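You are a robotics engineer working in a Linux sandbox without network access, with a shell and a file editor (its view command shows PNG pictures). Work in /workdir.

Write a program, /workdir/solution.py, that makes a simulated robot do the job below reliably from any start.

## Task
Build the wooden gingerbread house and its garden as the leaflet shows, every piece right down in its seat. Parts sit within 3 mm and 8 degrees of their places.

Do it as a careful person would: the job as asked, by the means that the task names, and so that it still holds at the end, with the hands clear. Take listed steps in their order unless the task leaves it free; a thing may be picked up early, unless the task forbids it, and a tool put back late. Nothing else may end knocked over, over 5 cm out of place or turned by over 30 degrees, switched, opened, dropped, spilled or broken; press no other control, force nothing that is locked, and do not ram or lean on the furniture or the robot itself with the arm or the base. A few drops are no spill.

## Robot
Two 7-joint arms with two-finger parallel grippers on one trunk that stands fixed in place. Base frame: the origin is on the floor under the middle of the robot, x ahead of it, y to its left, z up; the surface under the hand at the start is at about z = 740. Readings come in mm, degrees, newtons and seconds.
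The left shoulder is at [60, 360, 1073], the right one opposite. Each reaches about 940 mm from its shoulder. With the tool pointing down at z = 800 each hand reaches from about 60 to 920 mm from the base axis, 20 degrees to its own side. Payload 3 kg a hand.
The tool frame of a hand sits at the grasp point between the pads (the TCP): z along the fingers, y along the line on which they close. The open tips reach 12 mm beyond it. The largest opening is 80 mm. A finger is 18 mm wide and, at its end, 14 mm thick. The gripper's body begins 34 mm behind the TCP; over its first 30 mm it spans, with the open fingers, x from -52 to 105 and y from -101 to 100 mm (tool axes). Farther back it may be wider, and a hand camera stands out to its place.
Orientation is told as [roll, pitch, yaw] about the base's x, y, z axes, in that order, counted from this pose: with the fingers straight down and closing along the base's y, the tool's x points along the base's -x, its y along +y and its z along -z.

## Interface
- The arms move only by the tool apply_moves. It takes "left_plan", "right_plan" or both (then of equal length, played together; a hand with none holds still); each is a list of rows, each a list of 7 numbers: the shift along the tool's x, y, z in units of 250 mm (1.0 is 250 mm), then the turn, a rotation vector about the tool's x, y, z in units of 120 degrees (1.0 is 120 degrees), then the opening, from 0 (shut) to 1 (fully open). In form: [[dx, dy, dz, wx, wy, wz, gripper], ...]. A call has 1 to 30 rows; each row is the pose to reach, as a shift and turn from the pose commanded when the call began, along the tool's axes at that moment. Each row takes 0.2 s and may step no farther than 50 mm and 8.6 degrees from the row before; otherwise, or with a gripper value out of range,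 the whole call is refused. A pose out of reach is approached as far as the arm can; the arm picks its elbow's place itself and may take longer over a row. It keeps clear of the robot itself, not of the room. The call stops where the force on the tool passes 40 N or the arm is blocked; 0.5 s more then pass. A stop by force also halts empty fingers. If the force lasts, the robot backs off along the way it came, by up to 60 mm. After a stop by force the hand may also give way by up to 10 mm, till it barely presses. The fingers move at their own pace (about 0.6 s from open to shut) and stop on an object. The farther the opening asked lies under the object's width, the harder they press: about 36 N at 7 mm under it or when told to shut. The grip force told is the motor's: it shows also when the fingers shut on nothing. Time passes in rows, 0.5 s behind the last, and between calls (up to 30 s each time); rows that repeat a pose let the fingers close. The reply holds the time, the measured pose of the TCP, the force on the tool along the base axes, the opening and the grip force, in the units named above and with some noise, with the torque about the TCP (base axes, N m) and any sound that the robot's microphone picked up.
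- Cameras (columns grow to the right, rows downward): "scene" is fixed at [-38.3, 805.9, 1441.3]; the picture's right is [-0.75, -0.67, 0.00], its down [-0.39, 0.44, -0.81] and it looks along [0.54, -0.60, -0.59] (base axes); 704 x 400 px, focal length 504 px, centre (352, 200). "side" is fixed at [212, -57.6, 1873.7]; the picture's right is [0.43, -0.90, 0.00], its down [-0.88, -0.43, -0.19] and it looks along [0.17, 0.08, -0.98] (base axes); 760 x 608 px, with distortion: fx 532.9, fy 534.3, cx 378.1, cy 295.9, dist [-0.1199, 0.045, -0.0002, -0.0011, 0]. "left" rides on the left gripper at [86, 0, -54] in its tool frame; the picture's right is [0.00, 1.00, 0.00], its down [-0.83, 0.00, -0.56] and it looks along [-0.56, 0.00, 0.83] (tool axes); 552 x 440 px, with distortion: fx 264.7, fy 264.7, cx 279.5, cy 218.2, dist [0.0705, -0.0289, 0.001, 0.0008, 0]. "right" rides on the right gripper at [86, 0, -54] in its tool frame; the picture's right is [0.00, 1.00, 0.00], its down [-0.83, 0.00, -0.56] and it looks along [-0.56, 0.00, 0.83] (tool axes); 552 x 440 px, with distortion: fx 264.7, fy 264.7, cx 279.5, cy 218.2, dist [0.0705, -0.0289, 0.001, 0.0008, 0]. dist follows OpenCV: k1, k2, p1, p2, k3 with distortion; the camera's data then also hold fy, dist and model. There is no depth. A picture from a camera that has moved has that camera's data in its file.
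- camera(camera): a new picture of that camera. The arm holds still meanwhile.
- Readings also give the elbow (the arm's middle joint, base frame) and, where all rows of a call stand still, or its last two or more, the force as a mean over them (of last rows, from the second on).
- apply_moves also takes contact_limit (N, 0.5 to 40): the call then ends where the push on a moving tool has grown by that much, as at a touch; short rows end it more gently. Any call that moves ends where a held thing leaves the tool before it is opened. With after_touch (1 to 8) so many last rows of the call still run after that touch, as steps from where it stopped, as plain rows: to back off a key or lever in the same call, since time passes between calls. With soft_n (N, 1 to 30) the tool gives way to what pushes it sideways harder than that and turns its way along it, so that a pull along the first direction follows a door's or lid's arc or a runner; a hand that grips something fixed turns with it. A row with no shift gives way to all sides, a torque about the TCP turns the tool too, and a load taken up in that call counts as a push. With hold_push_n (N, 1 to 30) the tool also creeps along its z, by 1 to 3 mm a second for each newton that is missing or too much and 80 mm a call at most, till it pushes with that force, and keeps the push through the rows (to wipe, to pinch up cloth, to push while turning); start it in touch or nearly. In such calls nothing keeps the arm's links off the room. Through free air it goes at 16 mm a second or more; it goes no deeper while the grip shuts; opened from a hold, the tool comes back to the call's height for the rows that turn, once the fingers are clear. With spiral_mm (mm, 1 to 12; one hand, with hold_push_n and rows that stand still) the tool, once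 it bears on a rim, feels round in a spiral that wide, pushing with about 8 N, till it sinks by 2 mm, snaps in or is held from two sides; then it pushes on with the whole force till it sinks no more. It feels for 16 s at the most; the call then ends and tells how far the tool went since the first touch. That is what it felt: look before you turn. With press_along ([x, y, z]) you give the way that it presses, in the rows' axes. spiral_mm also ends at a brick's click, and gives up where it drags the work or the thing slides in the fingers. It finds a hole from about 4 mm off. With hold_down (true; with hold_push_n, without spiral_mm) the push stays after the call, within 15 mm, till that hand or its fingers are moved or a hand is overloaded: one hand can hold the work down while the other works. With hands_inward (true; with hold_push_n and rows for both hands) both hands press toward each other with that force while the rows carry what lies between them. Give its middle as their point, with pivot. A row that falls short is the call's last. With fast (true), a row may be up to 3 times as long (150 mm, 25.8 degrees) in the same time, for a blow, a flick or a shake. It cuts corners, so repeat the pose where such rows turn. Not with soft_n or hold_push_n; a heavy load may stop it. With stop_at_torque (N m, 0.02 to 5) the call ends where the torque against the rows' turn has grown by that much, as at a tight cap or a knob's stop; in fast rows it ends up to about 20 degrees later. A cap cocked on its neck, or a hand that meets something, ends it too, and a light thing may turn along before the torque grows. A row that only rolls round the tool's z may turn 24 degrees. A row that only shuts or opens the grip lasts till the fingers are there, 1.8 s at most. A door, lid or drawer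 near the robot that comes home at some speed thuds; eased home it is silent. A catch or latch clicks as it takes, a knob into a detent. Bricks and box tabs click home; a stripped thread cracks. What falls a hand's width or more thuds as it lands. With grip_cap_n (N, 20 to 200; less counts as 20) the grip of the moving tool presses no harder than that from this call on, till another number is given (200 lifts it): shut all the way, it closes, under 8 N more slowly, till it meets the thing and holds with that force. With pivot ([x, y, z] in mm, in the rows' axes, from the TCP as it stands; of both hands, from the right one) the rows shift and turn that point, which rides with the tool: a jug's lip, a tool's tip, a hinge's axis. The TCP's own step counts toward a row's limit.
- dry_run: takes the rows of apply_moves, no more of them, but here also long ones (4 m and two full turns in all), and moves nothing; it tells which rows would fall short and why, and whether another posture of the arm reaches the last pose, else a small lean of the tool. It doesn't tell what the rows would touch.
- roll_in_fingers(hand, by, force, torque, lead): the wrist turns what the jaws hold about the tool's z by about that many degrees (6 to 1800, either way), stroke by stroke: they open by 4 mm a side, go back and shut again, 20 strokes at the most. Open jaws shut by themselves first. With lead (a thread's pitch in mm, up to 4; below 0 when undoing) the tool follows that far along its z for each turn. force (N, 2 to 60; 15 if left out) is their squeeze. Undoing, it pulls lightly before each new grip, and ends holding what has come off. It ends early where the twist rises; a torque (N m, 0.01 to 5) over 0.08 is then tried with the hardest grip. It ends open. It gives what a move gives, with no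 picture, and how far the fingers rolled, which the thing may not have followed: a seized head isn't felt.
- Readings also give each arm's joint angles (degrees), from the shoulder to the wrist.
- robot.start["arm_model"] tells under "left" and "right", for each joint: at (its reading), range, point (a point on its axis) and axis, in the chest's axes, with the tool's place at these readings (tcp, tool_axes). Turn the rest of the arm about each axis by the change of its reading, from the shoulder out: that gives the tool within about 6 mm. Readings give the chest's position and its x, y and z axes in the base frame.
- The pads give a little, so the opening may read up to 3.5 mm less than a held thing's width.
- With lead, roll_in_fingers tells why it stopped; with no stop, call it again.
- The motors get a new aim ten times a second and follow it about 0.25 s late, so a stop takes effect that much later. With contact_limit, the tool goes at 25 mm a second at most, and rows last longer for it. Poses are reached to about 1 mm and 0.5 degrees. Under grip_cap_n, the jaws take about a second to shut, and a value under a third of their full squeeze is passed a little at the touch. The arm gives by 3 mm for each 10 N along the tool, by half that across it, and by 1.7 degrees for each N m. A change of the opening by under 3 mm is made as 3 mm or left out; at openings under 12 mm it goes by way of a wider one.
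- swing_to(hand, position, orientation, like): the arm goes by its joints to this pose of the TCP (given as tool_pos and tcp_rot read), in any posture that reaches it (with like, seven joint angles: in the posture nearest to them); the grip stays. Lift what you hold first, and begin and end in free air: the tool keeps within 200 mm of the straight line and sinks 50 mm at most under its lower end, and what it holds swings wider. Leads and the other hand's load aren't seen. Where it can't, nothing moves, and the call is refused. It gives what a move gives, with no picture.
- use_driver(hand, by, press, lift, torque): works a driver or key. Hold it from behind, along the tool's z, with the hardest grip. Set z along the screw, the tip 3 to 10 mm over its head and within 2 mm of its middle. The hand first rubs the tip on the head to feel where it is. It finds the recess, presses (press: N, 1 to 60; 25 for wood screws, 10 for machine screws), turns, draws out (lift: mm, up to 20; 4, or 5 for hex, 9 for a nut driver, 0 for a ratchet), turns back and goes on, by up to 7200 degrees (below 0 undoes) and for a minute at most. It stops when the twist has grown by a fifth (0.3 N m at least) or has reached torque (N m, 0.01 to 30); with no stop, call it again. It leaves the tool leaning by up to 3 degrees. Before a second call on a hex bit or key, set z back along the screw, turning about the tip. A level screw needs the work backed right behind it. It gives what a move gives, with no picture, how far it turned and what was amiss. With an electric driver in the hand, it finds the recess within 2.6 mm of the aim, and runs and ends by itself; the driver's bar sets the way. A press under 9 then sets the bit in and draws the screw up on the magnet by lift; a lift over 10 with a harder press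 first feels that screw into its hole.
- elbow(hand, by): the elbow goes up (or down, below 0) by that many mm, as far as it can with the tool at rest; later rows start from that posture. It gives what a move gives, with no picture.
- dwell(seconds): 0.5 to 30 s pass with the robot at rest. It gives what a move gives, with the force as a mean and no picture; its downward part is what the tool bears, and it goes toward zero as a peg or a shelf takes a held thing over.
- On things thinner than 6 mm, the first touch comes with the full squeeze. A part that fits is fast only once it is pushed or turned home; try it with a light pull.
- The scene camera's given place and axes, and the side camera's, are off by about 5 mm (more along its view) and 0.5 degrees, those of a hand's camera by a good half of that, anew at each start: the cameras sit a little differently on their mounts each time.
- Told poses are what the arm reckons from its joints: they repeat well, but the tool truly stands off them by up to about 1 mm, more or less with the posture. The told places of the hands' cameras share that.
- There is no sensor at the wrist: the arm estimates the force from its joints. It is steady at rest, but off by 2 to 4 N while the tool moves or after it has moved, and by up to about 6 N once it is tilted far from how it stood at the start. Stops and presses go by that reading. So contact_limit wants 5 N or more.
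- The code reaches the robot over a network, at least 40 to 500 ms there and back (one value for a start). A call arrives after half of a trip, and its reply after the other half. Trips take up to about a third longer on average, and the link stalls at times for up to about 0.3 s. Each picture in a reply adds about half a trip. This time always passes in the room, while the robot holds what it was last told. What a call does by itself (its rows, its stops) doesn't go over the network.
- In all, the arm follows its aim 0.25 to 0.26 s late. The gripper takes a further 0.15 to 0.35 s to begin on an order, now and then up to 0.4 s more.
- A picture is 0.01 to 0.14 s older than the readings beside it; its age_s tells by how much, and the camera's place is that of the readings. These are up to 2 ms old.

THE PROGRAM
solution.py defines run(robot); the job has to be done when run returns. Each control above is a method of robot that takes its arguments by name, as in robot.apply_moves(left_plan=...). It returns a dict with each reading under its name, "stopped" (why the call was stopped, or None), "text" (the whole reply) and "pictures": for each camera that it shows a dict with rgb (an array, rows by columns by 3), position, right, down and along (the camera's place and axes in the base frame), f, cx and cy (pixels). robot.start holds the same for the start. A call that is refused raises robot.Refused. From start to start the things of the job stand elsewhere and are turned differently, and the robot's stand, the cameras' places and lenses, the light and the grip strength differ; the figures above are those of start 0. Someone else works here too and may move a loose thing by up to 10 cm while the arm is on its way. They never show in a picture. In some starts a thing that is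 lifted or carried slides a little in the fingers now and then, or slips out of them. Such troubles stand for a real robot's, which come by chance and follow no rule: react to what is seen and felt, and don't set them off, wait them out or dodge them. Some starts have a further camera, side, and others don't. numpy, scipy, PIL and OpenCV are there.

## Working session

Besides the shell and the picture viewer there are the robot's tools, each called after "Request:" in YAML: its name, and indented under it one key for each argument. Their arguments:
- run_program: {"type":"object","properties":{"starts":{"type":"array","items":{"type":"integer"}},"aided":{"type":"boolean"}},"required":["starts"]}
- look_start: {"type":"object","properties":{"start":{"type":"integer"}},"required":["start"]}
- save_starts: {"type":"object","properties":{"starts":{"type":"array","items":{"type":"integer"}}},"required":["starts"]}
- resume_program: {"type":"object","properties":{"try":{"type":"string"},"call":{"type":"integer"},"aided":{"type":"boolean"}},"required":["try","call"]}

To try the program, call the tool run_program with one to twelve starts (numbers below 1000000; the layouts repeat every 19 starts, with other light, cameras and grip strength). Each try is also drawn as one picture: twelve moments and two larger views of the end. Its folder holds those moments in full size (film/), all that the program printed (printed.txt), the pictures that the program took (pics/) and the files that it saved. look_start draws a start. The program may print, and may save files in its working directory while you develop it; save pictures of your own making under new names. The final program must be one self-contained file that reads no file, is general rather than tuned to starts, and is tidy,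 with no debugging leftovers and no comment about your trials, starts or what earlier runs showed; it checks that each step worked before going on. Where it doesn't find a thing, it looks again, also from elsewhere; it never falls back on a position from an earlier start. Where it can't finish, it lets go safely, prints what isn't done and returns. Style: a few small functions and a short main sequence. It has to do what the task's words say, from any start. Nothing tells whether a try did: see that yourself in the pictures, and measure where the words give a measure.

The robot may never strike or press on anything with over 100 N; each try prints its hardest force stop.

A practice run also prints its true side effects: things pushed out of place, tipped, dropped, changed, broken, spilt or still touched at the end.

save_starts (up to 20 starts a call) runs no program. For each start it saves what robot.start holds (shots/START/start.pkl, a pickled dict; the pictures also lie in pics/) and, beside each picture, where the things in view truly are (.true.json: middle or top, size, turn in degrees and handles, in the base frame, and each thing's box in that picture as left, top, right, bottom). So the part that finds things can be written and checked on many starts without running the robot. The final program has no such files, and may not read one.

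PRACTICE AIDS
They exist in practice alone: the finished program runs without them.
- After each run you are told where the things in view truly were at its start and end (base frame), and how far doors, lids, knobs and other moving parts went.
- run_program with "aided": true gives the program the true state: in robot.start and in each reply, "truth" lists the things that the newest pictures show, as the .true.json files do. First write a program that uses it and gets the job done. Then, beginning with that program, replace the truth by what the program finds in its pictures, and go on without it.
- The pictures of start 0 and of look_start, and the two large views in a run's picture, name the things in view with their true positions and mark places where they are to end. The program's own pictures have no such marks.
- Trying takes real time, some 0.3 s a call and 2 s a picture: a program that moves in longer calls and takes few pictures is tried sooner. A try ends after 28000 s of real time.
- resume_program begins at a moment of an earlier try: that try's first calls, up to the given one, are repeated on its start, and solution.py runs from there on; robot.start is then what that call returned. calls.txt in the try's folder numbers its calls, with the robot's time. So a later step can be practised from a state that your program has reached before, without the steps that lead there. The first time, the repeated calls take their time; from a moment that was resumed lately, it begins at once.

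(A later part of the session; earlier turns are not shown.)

```bash
cd /workdir/dev; cat p5_plan.py
```

```text
# ---------------------------------------------------------------- things and grips

class Thing:
    """A deck, a part or a place for a part, with its pose relative to whatever carries it."""

    def __init__(self, kind, local, carrier=None, depth=0.0):
        self.kind, self.shape, self.local, self.carrier = kind, SHAPES[kind], local, carrier
        self.depth = depth          # of a place: how far a part sinks into it
        self.place = None           # of a part: the place that it is in
        self.urgent = False         # of a part: others have been taken down to get at it

    @property
    def frame(self):
        return self.carrier.frame @ self.local if self.carrier else self.local

    @property
    def middle(self):
        return apply(self.frame, self.shape.middle)

    def put(self, frame, carrier):
        self.carrier, self.local = carrier, inverse(carrier.frame) @ frame if carrier else frame

    @property
    def way_out(self):
        """The direction in which a part leaves this place, or the place that it is in."""
        return unit((self.place or self).frame[:3, 2] + Z) if (self.place or self).depth else Z


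def nearest_twin(kind, frame, reference):
    """Of the poses in which a part looks the same, the one that is turned least from the reference."""
    return max((frame @ twin for twin in SYMMETRIES[kind]), key=lambda twin: np.trace(twin[:3, :3].T @ reference[:3, :3]))


@dataclasses.dataclass(eq=False)
class Grip:
    frame: np.ndarray           # the tool's pose in the part's frame
    width: float
    cost: float = 0.0
    play: float = 0.25          # degrees by which the part may lean between the pads


SPARE = 8.0                     # by which the fingers open wider than a part
SHORT = 3.0                     # by which a part may be let fall into a spare hole
ROUGH = 20.0                    # the play of a grip in which the part's pose is not known


def upright_grips(width, z, tilts, xs=(0,), yaw=0, floor=-99, play=0.25, cost=0):
    """Grips from above on an upright part, leaning about the line on which the fingers close; the tips stay above the floor."""
    result = []
    for x, tilt in itertools.product(xs, tilts):
        tips = 12 * np.cos(np.radians(tilt)) + 9.3 * abs(np.sin(np.radians(tilt)))
        frame = turn(Z, yaw) @ shift(x, 0, max(z, floor + 1.5 + tips)) @ turn(Y, tilt) @ DOWN
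        result.append(Grip(frame, width, cost + (x / 20) ** 2, play))
    return result


LEANS = (-50, -40, -25, -10, 0, 10, 25, 40, 50)
TILTS = (-50, -40, -33, -28, -15, 0, 15, 30, 40, 45, 49, 55, 62)
UPRIGHT_GRIPS = {
    'post': upright_grips(20, 59, LEANS),
    'wall': upright_grips(6, 81, (-35, -25, -15, 0, 15, 25, 35), (-26, -13, 0, 13, 26)),
    'gable': upright_grips(6, 108, LEANS[1:-1]) + upright_grips(6, 104, LEANS[1:-1], (-24, 24)),
    'beam': upright_grips(14, 13, LEANS[1:-1], (-20, 0, 20), 90) + upright_grips(14, 13, LEANS, (-40, 40), 90),
    'roof': [grip for yaw in range(0, 180, 30) for grip in upright_grips(18, 0, range(-30, 31, 15), yaw=yaw, floor=6, play=2)],
    'chimney': upright_grips(24, 30, LEANS),
    'lollipop': upright_grips(10, 67, LEANS),
    'gumdrop': upright_grips(18, 0, (-43, -40, -37, -20, 0, 20, 40, 55), floor=0),
    'fence': upright_grips(56, 18, LEANS, yaw=90) + upright_grips(6, 22, LEANS)
    + upright_grips(56, 29, range(-35, 36, 7), yaw=90, cost=3)}


def pinches(axis, width, *points):
    """Lines on which the fingers can close on a part, each as (point, direction, width), with their twins."""
    lines = [(np.array(point, float), np.array(axis, float)) for point in points]
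    lines += [(point * (-1, -1, 1), axis * (-1, -1, 1)) for point, axis in lines if point[0] or point[1]]
    return [(point, axis, width) for point, axis in lines]


PINCHES = {
    'post': pinches(Y, 20, (0, 0, 59), (0, 0, 35), (0, 0, 12)),
    'wall': pinches(Y, 6, (0, 0, 77), (28, 0, 77), (30, 0, 43), (28, 0, 10), (0, 0, 10))
    + pinches(X, 79, (0, 0, 72), (0, 0, 43), (0, 0, 15)),
    'gable': pinches(Y, 6, (0, 0, 108), (24, 0, 104), (50, 0, 86), (76, 0, 79), (39, 0, 36), (38, 0, 10), (0, 0, 10))
    + pinches((0.3, 0, 0.954), 22, (64, 0, 79.6)),
    'beam': pinches(X, 14, (0, 0, 10), (0, 40, 10)) + pinches(Z, 26, (0, 0, 7), (0, 25, 7)),
    'roof': [pinch for yaw in range(0, 180, 30) for pinch in pinches(turn(Z, yaw)[:3, 0], 18, (0, 0, 17))]
    + pinches(X, 60, (0, 0, -3), (0, 25, -3)) + pinches(Z, 6, (0, 52, 3), (30, 52, 3), (-30, 52, 3))
    + pinches(Z, 12, (24, 25, 0), (24, -25, 0)),
    'chimney': pinches(Y, 24, (0, 0, 29)) + pinches(Y, 20, (0, 0, 12)) + pinches(Y, 7, (0, 0, -7)) + pinches(Z, 46, (0, 0, 12)),
    'lollipop': pinches(Y, 10, (0, 0, 65)) + pinches(X, 34, (0, 0, 63)) + pinches(X, 7, (0, 0, 25)) + pinches(Y, 7, (0, 0, 25)),
    'gumdrop': pinches(Y, 18, (0, 0, 7), (0, 0, 12)) + pinches(Y, 8, (0, 0, -10)) + pinches(Z, 32, (0, 0, 4)),
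    'fence': pinches(Y, 6, (0, 0, 14), (18, 0, 14)) + pinches(X, 56, (0, 0, 18), (0, 0, 8))}


@functools.cache
def fingers(opening):
    return Solids([apply(frame, hull.points) for frame in finger_frames(opening) for hull in FINGER.hulls])


def pinch_poses(line, toward):
    """The two poses of the tool that close on this line and point as nearly as they can toward that direction."""
    point, axis = line
    along = unit(toward - axis * (toward @ axis))
    return [pose(point, np.c_[np.cross(axis, along), axis, along]) @ half for half in HALF_TURNS]


def drawn_back(tool, width, room):
    """Draws the tool back, so that it grips nearer to a corner of the pads, till the tips are clear; also tells how far."""
    corner = np.array([-7.9 * np.clip(4 * tool[2, 0], -1, 1), 0, 10.4])
    for share in (0, 0.3, 0.5, 0.6, 0.7, 0.8, 0.9, 0.95, 1):
        if room.clearance(fingers(width + SPARE), tool @ shift(*-share * corner), 3) > (1.6 if share < 0.85 else 0.75):
            return tool @ shift(*-share * corner), share
    return None, 1


def fitted_grips(kind, frame, room):
    """Grips on a part that lies in this pose."""
    result = []
    twin = frame @ min(SYMMETRIES[kind], key=lambda twin: abs((frame @ twin)[2, 1]).round(2))
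    for point, axis, width in PINCHES[kind]:
        line = apply(twin, point), twin[:3, :3] @ axis
        for upright, tilt in itertools.product(pinch_poses(line, -Z) if abs(line[1][2]) < 0.8 else [], TILTS):
            tool, share = drawn_back(upright @ turn(Y, tilt), width, room)
            if tool is not None:
                result.append(Grip(inverse(frame) @ tool, width, 1 + share + 2 * (width > 70), 2))
    return result


def rough_grips(part, room, bearing):
    """Grips from all sides across a part, which turns somehow as the fingers close on it."""
    cloud, result = apply(part.frame, part.shape.cloud), []
    points = np.unique([part.shape.middle] + [point for point, _, _ in PINCHES[part.kind]], axis=0)
    for point, yaw, tilt in itertools.product(apply(part.frame, points), range(0, 360, 15), (-30, 0, 25, 45)):
        tool = pose(point, bearing[:3, :3]) @ turn(Z, yaw) @ turn(Y, tilt) @ DOWN
        local = apply(inverse(tool), cloud)
        span = local[(np.abs(local[:, 0]) < 13) & (local[:, 2] < 14), 1]
        width = int(np.ptp(span)) + 2
        tool, share = drawn_back(tool @ shift(y=(span.min() + span.max()) / 2), width, room) if width < 72 else (None, 1)
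        if tool is not None:
            lever = np.linalg.norm((point - part.middle)[:2])
            result.append(Grip(inverse(part.frame) @ tool, width, share + width / 12 + lever / 25, ROUGH))
    return result


@functools.cache
def usual_grips(kind):
    """The grips for a part that stands, and those for one that lies on the table."""
    lying = [shift(z=TABLE_Z) @ rest for rest in RESTS[kind] if abs(rest[2, 2]) < 0.5]
    return UPRIGHT_GRIPS[kind] + [grip for frame in lying for grip in fitted_grips(kind, frame, Room([(SHAPES[kind], frame)]))]


# ---------------------------------------------------------------- free ways

class Room:
    """What a hand has to keep clear of: the table, and shapes each with its pose."""

    def __init__(self, solids):
        self.cloud = np.concatenate([np.zeros((1, 3))] + [apply(frame, shape.cloud) for shape, frame in solids]).T.astype(np.float32)
        self.flats = [(shape, inverse(frame)) for shape, frame in solids if shape in map(SHAPES.get, FIXTURES)]

    def clearance(self, solids, frame, enough=16):
        corners = apply(frame, solids.corners)
        low, high = corners.min(0) - enough, corners.max(0) + enough
        near = self.cloud[:, ((self.cloud > low[:, None]) & (self.cloud < high[:, None])).all(0)].T
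        near = apply(inverse(frame), near)
        near = near[((near > solids.corners.min(0) - enough) & (near < solids.corners.max(0) + enough)).all(1)]
        return min(corners[:, 2].min() - TABLE_Z, solids.distances(near).min(initial=enough),
                   *[shape.distances(apply(to_shape, corners)).min() for shape, to_shape in self.flats])

    def crowding(self, tools, width, margin):
        """The cost of passing through these poses with open fingers; infinite where the palm lacks that margin."""
        palm, tips = 12, 3.5
        for tool in tools:
            palm = min(palm, self.clearance(PALM, tool, max(palm, 0)))
            tips = min(tips, self.clearance(fingers(width + SPARE), tool, tips))
            if palm < margin or tips < 0.7:
                return np.inf
        return ((12 - palm) / 4) ** 2 + ((3.5 - tips) / 1.8) ** 2


def slides_off(tool, way_out):
    """Tells whether open fingers can leave a part in this direction."""
    return abs(tool[:3, 1] @ way_out) < 0.1 and tool[:3, 2] @ way_out < -0.4


def backed(tool, distance, way_out):
    """The pose this far along the way by which an open hand comes to a part and leaves it."""
    back = 0 if slides_off(tool, way_out) else min(distance, 25)
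    return shift(*(distance - back) * way_out) @ tool @ shift(z=-back)


def strain(margins):
    return np.where(margins > 2, (np.maximum(20 - margins, 0) / 9) ** 2, np.inf)


def route(hand, room, end, load=None, start=None):
    """Poses that lead the hand to the end, with its load (a shape and its pose) over whatever stands on the way.

    Every joint turns the direct way.
    """
    start, first = (hand.frame, hand.joints) if start is None else (start, hand.chain.solve(start[None])[0][0])
    six, last = twist(inverse(start) @ end), hand.chain.solve(end[None])[0][0]
    count = int(max(np.linalg.norm(six[:3]) / 33, np.linalg.norm(six[3:]) / 6.5, np.abs(last - first).max() / 9)) + 2
    angles = np.linspace(first, last, count)
    across = np.array([start, *hand.chain.forward(angles)[0][1:-1], end])
    across[:, 2, 3] = np.linspace(start[2, 3], end[2, 3], count)
    movers = [(PALM, pose()), (fingers(round(max(hand.width, hand.opening))), pose())] + [load] * bool(load)

    def free_height(tool, joints):
        bodies = [(solids, tool @ local) for solids, local in movers] + [(WRIST, hand.chain.wrist(tool, joints))]
        return tool[2, 3] + next((lift for lift in np.arange(0, 1170 - tool[2, 3], 12)
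                                  if all(room.clearance(solids, shift(z=lift) @ frame) >= 15 for solids, frame in bodies)), 0)

    heights = maximum_filter1d(list(map(free_height, across, angles)), 3)
    across[:, 2, 3] = np.minimum(np.maximum.accumulate(heights), np.maximum.accumulate(heights[::-1])[::-1])
    return [*across, end]


def sampled(poses, count=10):
    return [poses[k] for k in np.linspace(0, len(poses) - 1, count).astype(int)]


def viewpoint(point, distance, yaw, pitch):
    """The tool's pose at which its camera looks at the point."""
    tool = turn(Z, yaw) @ turn(Y, pitch) @ DOWN
    return shift(*(point - apply(tool @ MOUNT, distance * Z))) @ tool


# ---------------------------------------------------------------- planning how a part gets to its place

Way = collections.namedtuple('Way', 'cost twin out')    # the twin turns the part's frame for a grip; out is the way to leave
Leg = collections.namedtuple('Leg', 'cost hand grip start place end taker', defaults=[None])
HEIGHTS = (0, 10, 25, 45, 70, 100)


def ways_to_hold(site, place, holds, solids):
    """For each of these pairs of a hand and a grip, the best way to hold a part at this place, if there is one."""
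    room, result = Room(solids), {}
    near = Room([*solids, (place.shape, place.frame)])
    loose = place in site.things and not place.place
    frames = shift(z=SHORT * (place in site.stores)) @ place.frame @ np.array(SYMMETRIES[place.kind])

    @functools.cache
    def snags(out):
        return min(room.clearance(place.shape, shift(*height * np.array(out)) @ place.frame, 1) for height in HEIGHTS[2:]) < -1.5

    @functools.cache
    def best_way(grip, number):
        twin, tool, ways = SYMMETRIES[place.kind][number], frames[number] @ grip.frame, []
        for extra, out in ((0, place.way_out), (0.5, -tool[:3, 2]))[:1 + (loose and tool[2, 2] > -0.98)]:
            cost = near.crowding([backed(tool, height, out) for height in HEIGHTS], grip.width, site.margin)
            if cost < np.inf and not slides_off(tool, out):
                cost = max(cost, room.crowding([shift(*height * out) @ tool for height in HEIGHTS], grip.width, site.margin))
            cost += extra + 8 * (cost < np.inf and loose and snags(tuple(out.round(1))))
            ways.append(Way(cost + 4 * sum(np.abs(twist(inverse(tool) @ failed)).max() < 9 for failed in site.failures), twin, out))
        return min(ways, key=lambda way: way.cost)

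    @functools.cache
    def above_ground(grip):
        tools = frames[:1 if grip.play == ROUGH else None] @ grip.frame
        corners = np.r_[PALM.corners, fingers(grip.width + SPARE).corners] @ tools[:, :3, :3].transpose(0, 2, 1) + tools[:, None, :3, 3]
        heights = corners[..., 2] - site.level_at(corners.reshape(-1, 3)).reshape(len(tools), -1)
        free = (heights.min(1) > 0.7) & (tools[:, 2, 2] < 0.1) & (tools[:, 2, 3] - 207 * tools[:, 2, 2] > TABLE_Z + 110)
        return [(grip, number, tools[number]) for number in np.flatnonzero(free)]

    for hand in site.hands:
        cases = [case for holder, grip in holds if holder is hand for case in above_ground(grip)]
        if not cases:
            continue
        tools = np.array([tool for _, _, tool in cases])
        joints, margins = hand.chain.solve(tools)
        costs = (np.degrees(np.arccos(np.minimum(-tools[:, 2, 2], 1))) / 30) ** 2 + strain(margins)
        for k in np.argsort(costs):
            grip, number, tool = cases[k]
            least = result[hand, grip].cost if (hand, grip) in result else np.inf
            if costs[k] < least and costs[k] + best_way(grip, number).cost < least:
                gap = room.clearance(WRIST, hand.chain.wrist(tool, joints[k]), 40)
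                cost = costs[k] + best_way(grip, number).cost + ((40 - gap) / 12) ** 2
                if gap > 4 + site.margin and cost < least:
                    result[hand, grip] = best_way(grip, number)._replace(cost=cost)
    return result


def ways_to_pick(site, part, solids, rough=False):
    if part.carrier in site.hands:
        held = dataclasses.replace(part.carrier.grip, frame=inverse(part.local), cost=0)
        return {(part.carrier, held): Way(0, pose(), Z)} if rough or held.play < ROUGH else {}
    grips = UPRIGHT_GRIPS[part.kind] if part.frame[2, 2] > 0.5 else []
    if not part.place:
        room = Room([*solids, (part.shape, part.frame)])
        grips = rough_grips(part, room, site.decks['board'].frame) if rough else grips + fitted_grips(part.kind, part.frame, room)
    return ways_to_hold(site, part, list(itertools.product(site.hands, grips)), solids)


def spare_holes(site, kind):
    return [place for place in site.stores if place.kind == kind and site.is_empty(place)]


def steady_rests(kind):
    return [rest for rest in RESTS[kind] if rest[2, 2] > 0.9] if kind == 'roof' else \
        [rest for rest in RESTS[kind] if abs(rest[2, 2]) < 0.5 or rest[2, 2] > 0.9 and kind == 'beam']


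def lowered(shape, frame, points):
    """The shape turned as in this pose, over the origin and with the lowest of these points at z = 0."""
    frame = pose(rotation=frame[:3, :3]) @ shift(*-shape.middle)
    return shift(z=-apply(frame, points)[:, 2].min()) @ frame


def spare_spots(site, kind, rests, solids, count):
    """Poses just above free spots of the table, in which a part rests in one of these ways; the roomiest first."""
    room, spots = Room(solids), []
    for x, y in RANDOM.uniform((site.bounds[0, 0] + 40, -450), (700, 450), (40 * count, 2)):
        frame = shift(x, y, TABLE_Z + 2) @ turn(Z, RANDOM.uniform(0, 360)) @ rests[RANDOM.integers(len(rests))]
        corners = apply(frame, SHAPES[kind].corners)[:, :2]
        if len(spots) < 3 * count and (corners > site.bounds[0] + 35).all() and (corners < site.bounds[1] - 35).all():
            if room.clearance(SHAPES[kind], shift(z=18) @ frame, 20) >= 19.9:
                spots.append((room.clearance(SHAPES[kind], shift(z=60) @ frame, 62), Thing(kind, frame)))
    return [spot for _, spot in sorted(spots, key=lambda pair: -pair[0])[:count]]


def hands_apart(giver, taker):
    """Tells whether two hands with these grips can come to a part and leave it without touching each other."""
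    other = inverse(giver.frame) @ taker.frame
    if np.linalg.norm(other[:3, 3]) < 22 or other[2, 2] > 0.3:
        return False
    room = Room([(shape, shift(z=1500) @ frame) for shape, frame in hand_bodies(giver.width + SPARE)])
    return all(room.clearance(solids, shift(z=1500 + leave) @ other @ shift(z=-come)) > gap
               for come, leave in ((0, 0), (30, 0), (70, 0), (0, 30), (0, 70))
               for solids, gap in ((PALM, 14), (fingers(taker.width + SPARE), 5)))


def meeting(room, giver, giver_grip, taker, taker_grip, shape):
    """A pose in the air at which both hands reach a part with these grips, and its cost."""
    count = 3000
    frames = placed(Rotation.random(count, RANDOM).as_matrix(), np.tile(shape.middle, (count, 1)),
                    RANDOM.uniform((380, -200, 900), (640, 200, 1080), (count, 3)))
    ends = [(hand, frames @ grip.frame) for hand, grip in ((giver, giver_grip), (taker, taker_grip))]
    costs = sum(4 * np.maximum(tools[:, 2, 2] + 0.5, 0) ** 2 + 4 * np.maximum(hand.sign * tools[:, 1, 2] + 0.4, 0) ** 2
                for hand, tools in ends) + (frames[:, 2, 3] - 900) / 100
    picks = np.argsort(costs)[:120]
    costs = costs[picks] + sum(strain(hand.chain.solve(tools[picks] @ shift(z=-40))[1] - 5) for hand, tools in ends)
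    for cost, k in sorted(zip(costs, picks))[:30]:
        if cost < np.inf and all(room.clearance(solids, frame, 40) >= 40 for solids, frame in
                                 [(shape, frames[k])] + [(PALM, tools[k] @ shift(z=-back)) for _, tools in ends for back in (0, 80)]):
            if all(room.clearance(WRIST, hand.chain.wrist(tools[k], hand.chain.solve(tools[k][None])[0][0]), 30) >= 30
                   for hand, tools in ends):
                return frames[k], cost
    return None, np.inf


def handovers(part, start, onward, solids, count=5):
    """Legs at whose end the other hand takes the part."""
    pairs = [(way.cost + grip.cost + cost + 10, hand, grip, way, taker, Grip(twin @ taken.frame, taken.width, 0, taken.play))
             for (hand, grip), way in start.items() for (taker, taken), cost in onward.items() if taker is not hand
             for twin in SYMMETRIES[part.kind][::len(SYMMETRIES[part.kind]) // 5 + 1]]
    pairs.sort(key=lambda pair: pair[0] + 3 * (pair[2].frame[:3, 2] @ pair[5].frame[:3, 2]))
    room, legs = Room(solids), []
    for cost, hand, grip, way, taker, taken in itertools.islice((p for p in pairs[:4000] if hands_apart(p[2], p[5])), 3 * count):
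        frame, extra = meeting(room, hand, grip, taker, taken, part.shape) if len(legs) < count else (None, np.inf)
        if frame is not None:
            legs.append(Leg(cost + extra, hand, grip, way, Thing(part.kind, frame), Way(0, pose(), Z), (taker, taken)))
    return legs


def plan(site, part, goal):
    """The first leg of the easiest way to the goal: direct, or by way of a spare hole, a free spot or the other hand."""
    solids, kind = site.solids(part), part.kind
    start, onward, legs = ways_to_pick(site, part, solids), {}, []

    def consider(place, grips):
        ways = ways_to_hold(site, place, {*start, *onward, *itertools.product(site.hands, grips)}, solids)
        beyond = 0 if place is goal else 6 + min((ways[hold].cost + onward[hold] for hold in ways if hold in onward), default=np.inf)
        for (hand, grip), way in ways.items() if beyond < np.inf else ():
            cost = way.cost + grip.cost + beyond
            onward[hand, grip] = min(cost, onward.get((hand, grip), np.inf))
            if (hand, grip) in start:
                legs.append(Leg(cost + start[hand, grip].cost, hand, grip, start[hand, grip], place, way))

    holes = [place for place in spare_holes(site, kind) if place is not goal]
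    for places, grips, margin in (([goal], UPRIGHT_GRIPS[kind], 10), (holes, UPRIGHT_GRIPS[kind], 22), ([goal, *holes[:2]], usual_grips(kind), 22)):
        for place in places if start else ():
            consider(place, grips)
        if not onward:
            return None
        if leg := first_in_reach(site, part, legs, min(onward.values()) + margin):
            return leg
    for place in spare_spots(site, kind, steady_rests(kind), solids, 24):
        if len({leg.place for leg in legs if not leg.place.depth}) < 4:
            consider(place, [])
    return first_in_reach(site, part, legs + handovers(part, start, onward, solids), np.inf)


def plan_away(site, part, holes=True):
    """A leg that just takes a part to a spare hole or a free spot; failing all else with a rough grip, and turned as it is."""
    solids, kind = site.solids(part), part.kind
    anyhow = [[lowered(part.shape, part.frame, part.shape.corners)]] * (not part.place)
    if part.carrier in site.hands:
        tips = apply(inverse(part.local), fingers(OPEN).corners)
        anyhow.append([lowered(part.shape, DOWN @ part.local, np.r_[part.shape.corners, tips])])
    for rough in (False, True)[:1 if part.place else 2]:
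        start = ways_to_pick(site, part, solids, rough)
        start = dict(sorted(start.items(), key=lambda item: item[1].cost + item[0][1].cost)[:40])
        for rests in ([None] * holes + [steady_rests(kind)]) * (not rough) + anyhow if start else ():
            places = spare_spots(site, kind, rests, solids, 10) if rests else spare_holes(site, kind)
            legs = [Leg(start[hand, grip].cost + grip.cost + way.cost, hand, grip, start[hand, grip], place, way)
                    for place in places for (hand, grip), way in ways_to_hold(site, place, start, solids).items()]
            if leg := first_in_reach(site, part, legs, np.inf):
                return leg
    return None


def first_in_reach(site, part, legs, limit):
    """The cheapest leg under the limit that the robot says it can follow; those that it cannot are taken off the list."""
    legs.sort(key=lambda leg: leg.cost)
    for leg in [leg for leg in legs[:25] if leg.cost < limit]:
        hand, poses, room = leg.hand, [], Room(site.solids(part))
        site.park(site.other(hand))
        for place, way, load in ((part, leg.start, None), (leg.place, leg.end, (part.shape, inverse(leg.grip.frame))))[part.carrier is hand:]:
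            tool = place.frame @ way.twin @ leg.grip.frame
            above = shift(*(max(place.depth, 25) + 55) * way.out) @ tool
            poses += sampled(route(hand, room, above, load, poses[-1] if poses else None)[:-1]) + [tool, above]
        if hand.reaches(poses):
            return leg
        del legs[0]
    return None
```

```bash
cd /workdir/dev; cat p6_site.py
```

```text
# ---------------------------------------------------------------- keeping track of the table

SURVEY = [(510, 60, 0, 22), (660, 130, -20, 25), (630, 420, 0, 30), (430, 280, 0, 30), (500, 520, 0, 22)]   # x, y, yaw, pitch
AROUND = [(300, -80, 30), (260, -130, 25), (280, -40, 5), (280, 60, 30), (250, 30, 40), (250, 0, 10)]   # distance, yaw, pitch
DEPTHS = {'post': 12, 'wall': 70, 'gable': 70, 'beam': 8, 'roof': 9.5, 'chimney': 11, 'lollipop': 12, 'gumdrop': 12, 'fence': 12}
STAND_INS = {'lollipop': 'chimney', 'chimney': 'lollipop'}      # parts with the same peg
MARGINS = (2.5, 0, -3)                  # kept round the palm's rough model: as a rule, and where nothing else will do
LEVEL = [3, 3, 0.5, 0.1, 0.1, 3]        # how far a thing that rests on a level top may be off: shifts and turns
SEATED = [0.6, 0.6, 0.3, 0.7, 0.7, 2]   # the same for a part in its place,
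RAISED = [0.5, 0.5, 2.5, 1, 1, 2]       # for one that may not be right down,
LEANING = [1.5, 1.5, 1.5, 2, 2, 2]      # for one that leans on something,
FREE = [4, 4, 4, 8, 8, 8]               # and for one that has only just been found


class Site:
    """The two hands and all that is known to be on the table."""

    def __init__(self, robot):
        self.hands = [Hand(robot, side) for side in ('left', 'right')]
        self.things, self.decks, self.bounds = [], {}, None
        self.seats, self.stores = [], []        # the places where parts belong, and those where they can stand meanwhile
        self.lost, self.failures = [], []       # parts to be looked for, and poses of the tool that did not work
        self.margin = MARGINS[0]

    def around(self, *without):
        """The things, less these and what they carry."""
        return [t for t in self.things if t not in without and t.carrier not in without]

    def solids(self, *without):
        return [(t.shape, t.frame) for t in self.around(*without)]

    def part_in(self, place):
        return next((t for t in self.things if t.place is place), None)

    def is_empty(self, place):
        return all(np.linalg.norm((t.frame - place.frame)[:3, 3]) > 5 for t in self.things if t.kind in SEATS)

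    def other(self, hand):
        return self.hands[hand is self.hands[0]]

    def by_nearness(self, point):
        return sorted(self.hands, key=lambda hand: -hand.sign * point[1])

    def level_at(self, points):
        """The height of the table or the deck under each point."""
        levels = np.full(len(points), TABLE_Z)
        for deck in self.decks.values():
            levels[over(deck, points)] = TABLE_Z + DECK
        return levels

    # ------------------------------------------------------------ getting about

    def go(self, hand, end):
        room, load = Room(self.solids(hand) + self.other(hand).bodies), hand.load and (hand.load.shape, hand.load.local)
        if not hand.move(*route(hand, room, end, load)) and (hand.stopped or not hand.move(*route(hand, room, end, load))):
            self.failures.append(end)
            raise Trouble(f'the {hand.side} hand was stopped on its way')

    def park(self, hand):
        end = shift(400, 540 * hand.sign, 1080) @ DOWN
        if np.linalg.norm(hand.frame[:3, 3] - end[:3, 3]) > 20:
            self.go(hand, end)
            hand.relax()

    def travel(self, hand, end, beyond=None):
        """Brings the hand to a pose, with the other one out of the way; checks that the arm has room to go on beyond."""
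        self.park(self.other(hand))
        self.go(hand, end)
        if beyond is not None and Room(self.solids(hand)).clearance(WRIST, hand.chain.wrist(beyond, hand.joints)) < 0:
            self.failures += [beyond] * 2
            self.park(hand)
            raise Trouble(f'the {hand.side} forearm has no room')

    def look_from(self, hand, tools):
        """Takes a picture from each of these poses that the hand can take up freely."""
        room, views = Room(self.solids()), []
        for tool, joints, margin in zip(tools, *hand.chain.solve(np.array(tools))):
            bodies = (PALM, tool), (fingers(OPEN), tool), (WRIST, hand.chain.wrist(tool, joints))
            if margin > 5 and min(room.clearance(*body, 40) for body in bodies) >= 30:
                hand.opening = OPEN
                self.travel(hand, tool)
                views.append(hand.look())
        return views

    def overview(self, hand, offset=(0, 0)):
        return self.look_from(hand, [viewpoint((x + offset[0], y * hand.sign + offset[1], TABLE_Z), 400, yaw * hand.sign, pitch)
                                     for x, y, yaw, pitch in SURVEY])

    def circle_views(self, hand, point, scale=1.0):
        return self.look_from(hand, [viewpoint(point, scale * distance, yaw * hand.sign, pitch) for distance, yaw, pitch in AROUND])

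    # ------------------------------------------------------------ finding things

    def search(self, kind, shape, views, without=(), near=None, reach=140, tumbled=False, hints=()):
        """The likeliest pose in which the views show such a thing, or None."""
        others, count = self.solids(*without), int(2500 / len(views) ** 0.5)
        evidence = [Evidence(view, others) for view in views]

        def possible(frames, level=None):
            middles = frames[:, :3, :3] @ shape.middle + frames[:, :3, 3]
            keep = ((middles[:, :2] > self.bounds[0] - 10) & (middles[:, :2] < self.bounds[1] + 10)).all(1)
            keep &= kind in FIXTURES or level is None or self.level_at(middles) == level
            keep &= near is None or np.linalg.norm((middles - near)[:, :2], axis=1) < reach
            return list(frames[keep & (kind != 'leaflet' or frames[:, 0, 1] > 0.8)])

        def judged(frame, spread):
            frame, share = fit(shape, frame, views, spread, others=others)
            likely = kind in FIXTURES or share > 0.45 and self.could_lie(shape, frame, without)
            return frame, likely * share * likeness(shape, frame[None], evidence, 200)[0] * (0.93 if spread is FREE else 1), spread

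        frames = [frame for level in (TABLE_Z, TABLE_Z + DECK)[:1 if kind in FIXTURES else 2] for rest in RESTS[kind]
                  for shown in evidence for frame in possible(resting_guesses(shape, shift(z=level) @ rest, shown, count), level)]
        frames = climb(shape, np.array(frames), evidence, [2 + shape.radius / 12] * 2 + [0, 0, 0, 5]) if frames else []
        results = [judged(frame, LEVEL) for frame in frames[:5]] + [judged(frame, FREE) for frame in hints]
        if tumbled:
            frames = [frame for shown in evidence for frame in possible(tumbled_guesses(shape, shown, 8 * count))]
            frames = climb(shape, np.array(frames), evidence, [3 + shape.radius / 15] * 3 + [9] * 3, 90, 14) if frames else []
            results += [judged(frame, FREE) for frame in frames[:6]]
            results += [judged(place.frame, RAISED) for place in self.stores + self.seats if place.kind == kind and self.is_empty(place)]
        if not results:
            return None
        frame, _, spread = best(results)
        results += [judged(frame @ shift(*shape.middle) @ turn(axis, 180) @ shift(*-shape.middle), spread)
                    for axis in (X, Y, Z) if kind != 'leaflet' and (spread is FREE or abs(frame[2, :3] @ axis) > 0.99)]
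        frame, score, _ = best(results)
        note('search', kind, [(apply(f, shape.middle).round(), round(f[2, 2], 2), round(c, 2)) for f, c, _ in sorted(results, key=lambda r: -r[1])[:4]], views=views, show=[(shape, frame)], others=others)  #D
        return frame if score > (0.25 if kind in FIXTURES else 0.35) else None

    def could_lie(self, shape, frame, without):
        """Tells whether a part at this pose touches something without being far inside it."""
        if any(t.shape is shape and np.linalg.norm(t.middle - apply(frame, shape.middle)) < 10 for t in self.around(*without)):
            return False
        sunk = any(place.shape is shape and np.linalg.norm((place.frame - frame)[:3, 3]) < 16 for place in self.stores + self.seats)
        return sunk or -7 < Room(self.solids(*without)).clearance(shape, frame) < 5

    def discover(self, kind, views, **options):
        """Adds a part that the views show and that is not known yet."""
        frame = self.search(kind, SHAPES[kind], views, **options)
        if frame is not None:
            self.things.append(Thing(kind, frame))
            self.lodge(self.things[-1])
        return frame is not None

    def lodge(self, part):
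        """Notes the place that a part is right down in, if there is one."""
        part.place = None
        for place in self.stores + self.seats:
            if place.kind == part.kind and not self.part_in(place) and is_down(part.kind, part.frame, place.frame):
                part.place = place
        part.put(part.frame, part.place and part.place.carrier)

    def rounds(self, near):
        """Sets of views from round a point, and then from all over the table."""
        views = []
        for hand in self.by_nearness(near):
            views = views + self.circle_views(hand, near * (1, 1, 0) + (TABLE_Z + DECK) * Z)
            yield views
        for offset in ((0, 0), (90, 60), (-70, -60)):
            yield sum((self.overview(hand, offset) for hand in self.hands), [])

    def find(self, kind, near):
        """Looks for a part till it is found, and makes sure of it from close by."""
        for views in filter(None, self.rounds(near)):
            self.verify(views)
            frame = self.search(kind, SHAPES[kind], views, tumbled=True)
            if frame is not None:
                point = apply(frame, SHAPES[kind].middle)
                close = self.circle_views(self.by_nearness(point)[0], point, 0.6 + SHAPES[kind].radius / 300)
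                if self.discover(kind, close if len(close) > 2 else close + views, near=point, reach=60, tumbled=True, hints=[frame]):
                    return True
        return False

    def lose(self, part):
        part.put(part.frame, None)
        self.things.remove(part)
        self.lost.append(part)

    def take_stock(self):
        while self.lost and not any(hand.load for hand in self.hands):
            self.find(self.lost[0].kind, self.lost[0].middle)
            self.lost.pop(0)

    # ------------------------------------------------------------ the first look round

    def survey(self):
        """Finds the decks and the leaflet, gauges both cameras on the board, and finds the loose parts."""
        views = {hand: self.overview(hand) for hand in self.hands}
        for hand in self.hands:
            find_pads(hand, views[hand])
        self.bounds = table_bounds(sum(views.values(), []))
        for kind in FIXTURES:
            self.add_fixture(kind, sum(views.values(), []))
        self.gauge_cameras(views)
        seen = sum(views.values(), [])
        for deck in self.decks.values():
            self.follow(deck, seen)
        leaflet = next(t for t in self.things if t.kind == 'leaflet')
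        self.refit(leaflet, seen, LEVEL, rested(leaflet.shape, leaflet.frame, TABLE_Z))
        for kind in ('roof', 'beam', 'chimney', 'gumdrop'):
            self.lost += [Thing(kind, self.decks['board'].frame) for _ in SEATS[kind] if not self.discover(kind, seen)]

    def add_fixture(self, kind, views):
        shape = Assembly([(SHAPES[name], seat) for name, seat in [(kind, pose()), *STOCK.get(kind, [])]])
        frame = self.search(kind, shape, views)
        if frame is None:
            frame = self.search(kind, shape, sum((self.overview(hand, (-60, 0)) for hand in self.hands), []))
        if frame is None:
            raise Trouble(f'the {kind} is not to be found')
        thing = Thing(kind, frame)
        self.things.append(thing)
        if kind not in STOCK:
            return
        self.decks[kind] = thing
        for name, seats in {'board': SEATS, 'tray': TRAY_SEATS, 'rack': RACK_SEATS}[kind].items():
            for seat in seats:
                place = Thing(name, seat, thing, 13 if kind == 'rack' else DEPTHS[name])
                (self.seats if kind == 'board' else self.stores).append(place)
                if name in STAND_INS and (kind, name) != ('board', 'chimney'):
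                    self.stores.append(Thing(STAND_INS[name], seat, thing, DEPTHS[STAND_INS[name]]))
                if any(seat is stocked for _, stocked in STOCK[kind]):
                    self.things.append(Thing(name, seat, thing))
                    self.things[-1].place = place

    def gauge_cameras(self, views):
        """Finds where each camera sits on its hand, and shifts each arm's frame so that both agree on the board."""
        board, found = self.decks['board'], {}
        for hand in self.hands[::-1]:
            views[hand] += self.circle_views(hand, board.middle)
            found[hand] = calibrate(hand, views[hand], board.shape, board.local)
            board.local = rested(board.shape, found[hand], TABLE_Z)
        for hand in self.hands:
            hand.offset = shift(*(board.frame - found[hand])[:3, 3])
            for view in views[hand]:
                view.tool = hand.offset @ view.tool
            note('mount', hand.side, twist(hand.mount @ inverse(MOUNT)), hand.offset[:3, 3], hand.tint)  #D

    # ------------------------------------------------------------ measuring known things

    def follow(self, deck, views, *without):
        """Measures a deck anew, together with the parts in it."""
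        whole = Assembly([(deck.shape, pose())] + [(t.shape, t.local) for t in self.around(*without) if t.carrier is deck])
        others = self.solids(deck)
        frame, share = fit(whole, rested(deck.shape, deck.frame, TABLE_Z), views, LEVEL, others=others)
        note('follow', deck.kind, twist(inverse(deck.frame) @ frame), share, views=views, show=[(whole, frame)], others=others)  #D
        if share < 0.4:
            found = self.search(deck.kind, whole, views, [deck], deck.middle)
            if found is not None:
                frame, share = best([(frame, share), fit(whole, found, views, LEVEL, others=others)])
        if share < 0.3:
            raise Trouble(f'the {deck.kind} is not where it was')
        deck.local = frame

    def focus(self, place, views):
        """Measures a deck more finely near this place, by the holes round it."""
        deck = place.carrier
        others = [(t.shape, t.frame) for t in self.things if t is not deck]
        deck.local, share = fit(deck.shape.marks_near(place.local[:3, 3], 45), deck.frame, views,
                                [1.5, 1.5, 1, 0.05, 0.05, 0.2], place.frame, others, (3, 3, 2, 1.5, 1.5))

    def refit(self, part, views, spread, guess=None):
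        """Measures a part anew; gives the share of its edges that were found."""
        others = self.solids(part) + (part.carrier.bodies if part.carrier in self.hands else [])
        frame, share = fit(part.shape, part.frame if guess is None else guess, views, spread, others=others)
        note('refit', part.kind, twist(inverse(part.frame) @ frame), share, views=views, show=[(part.shape, frame)], others=others)  #D
        if share > 0.3:
            sunk = max(part.place.frame[2, 3] - frame[2, 3], 0) if part.place else 0
            part.put(shift(z=sunk * (sunk < 2.4)) @ frame, part.carrier)
        return share

    def refit_loose(self, part, views):
        part.local = shift(z=max(TABLE_Z - apply(part.frame, part.shape.corners)[:, 2].min(), 0)) @ part.frame
        rest = rested(part.shape, part.frame, self.level_at(part.middle[None])[0])
        resting = np.abs(apply(rest, part.shape.corners) - apply(part.frame, part.shape.corners)).max() < 2.5
        return self.refit(part, views, LEVEL, rest) if resting else self.refit(part, views, LEANING)

    def locate(self, part, views):
        """Measures a part before it is gripped; notes it as lost if it is gone."""
        if part.carrier in self.hands:
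            self.refit(part, views, LEANING)
            return
        if part.place:
            self.follow(part.carrier, views)
        share = self.refit(part, views, SEATED, nearest_twin(part.kind, seat_pose(self, part.place), part.frame)) if part.place \
            else self.refit_loose(part, views)
        if share < 0.5 and not part.place:
            frame = self.search(part.kind, part.shape, views, [part], part.middle, hints=[part.frame])
            if frame is not None and fit(part.shape, frame, views, LEVEL, others=self.solids(part))[1] > share + 0.1:
                part.local = nearest_twin(part.kind, frame, part.frame)
                share = self.refit_loose(part, views)
        if share < 0.35:
            self.lose(part)
            raise Trouble(f'the {part.kind} is not where it was')

    def verify(self, views):
        """Checks that the parts which these views show well are still where they were."""
        for part in [t for t in self.things if t.kind in SEATS and (t.place or t).depth < 20]:
            others = self.solids(part)
            showing = [view for view in views if np.linalg.norm(view.camera[:3, 3] - part.middle) < 380
                       and len(visible_edges(part.shape, part.frame, view, others)) > 0.4 * len(facing_edges(part.shape, part.frame, view))]
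            if len(showing) > 1:
                share = self.refit(part, showing, RAISED) if part.place else self.refit_loose(part, showing)
                if share < 0.3:
                    self.lose(part)
                elif part.place and not is_down(part.kind, part.frame, seat_pose(self, part.place)):
                    self.lodge(part)


def over(deck, points):
    """Tells which points lie over a deck."""
    return deck.shape.distances(apply(inverse(deck.frame), points) * (1, 1, 0) - 0.5 * Z)[:, 0] < 0


def rested(shape, frame, level):
    """The pose nearest to this one in which the shape rests on a top at that level."""
    rest = shape.resting(-frame[2, :3])
    rotation = frame[:3, :3] @ rest[:3, :3].T
    rest = turn(Z, np.degrees(np.arctan2(rotation[1, 0] - rotation[0, 1], rotation[0, 0] + rotation[1, 1]))) @ rest
    return shift(*(apply(frame, shape.middle) - apply(rest, shape.middle))[:2], level) @ rest


def is_down(kind, frame, seat):
    error = twist(inverse(nearest_twin(kind, seat, frame)) @ frame)
    return np.linalg.norm(error[:3]) < 2.4 and np.linalg.norm(error[3:]) < 7


def bearers_of(site, place):
    kind = {'beam': 'gable', 'roof': 'gable', 'chimney': 'beam'}.get(place.kind) if place in site.seats else None
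    return [part for part in site.things if part.kind == kind and part.place in site.seats]


def seat_pose(site, place):
    """Where a part has to go: the beam, the roof and the chimney follow the parts that bear them."""
    bearers = bearers_of(site, place)
    if not bearers:
        return place.frame
    top = (120 if bearers[0].kind == 'gable' else 20) * Z
    offsets = [apply(part.frame, top) - apply(part.place.frame, top) for part in bearers]
    middle = shift(*np.mean(offsets, axis=0)[:2])
    if len(bearers) == 1:
        return middle @ place.frame
    line = bearers[0].place.middle - bearers[1].place.middle
    yaw = np.degrees(np.cross(line, offsets[0] - offsets[1])[2] / (line @ line))
    centre = (bearers[0].place.middle + bearers[1].place.middle) / 2
    return middle @ shift(*centre) @ turn(Z, yaw) @ shift(*-centre) @ place.frame
```

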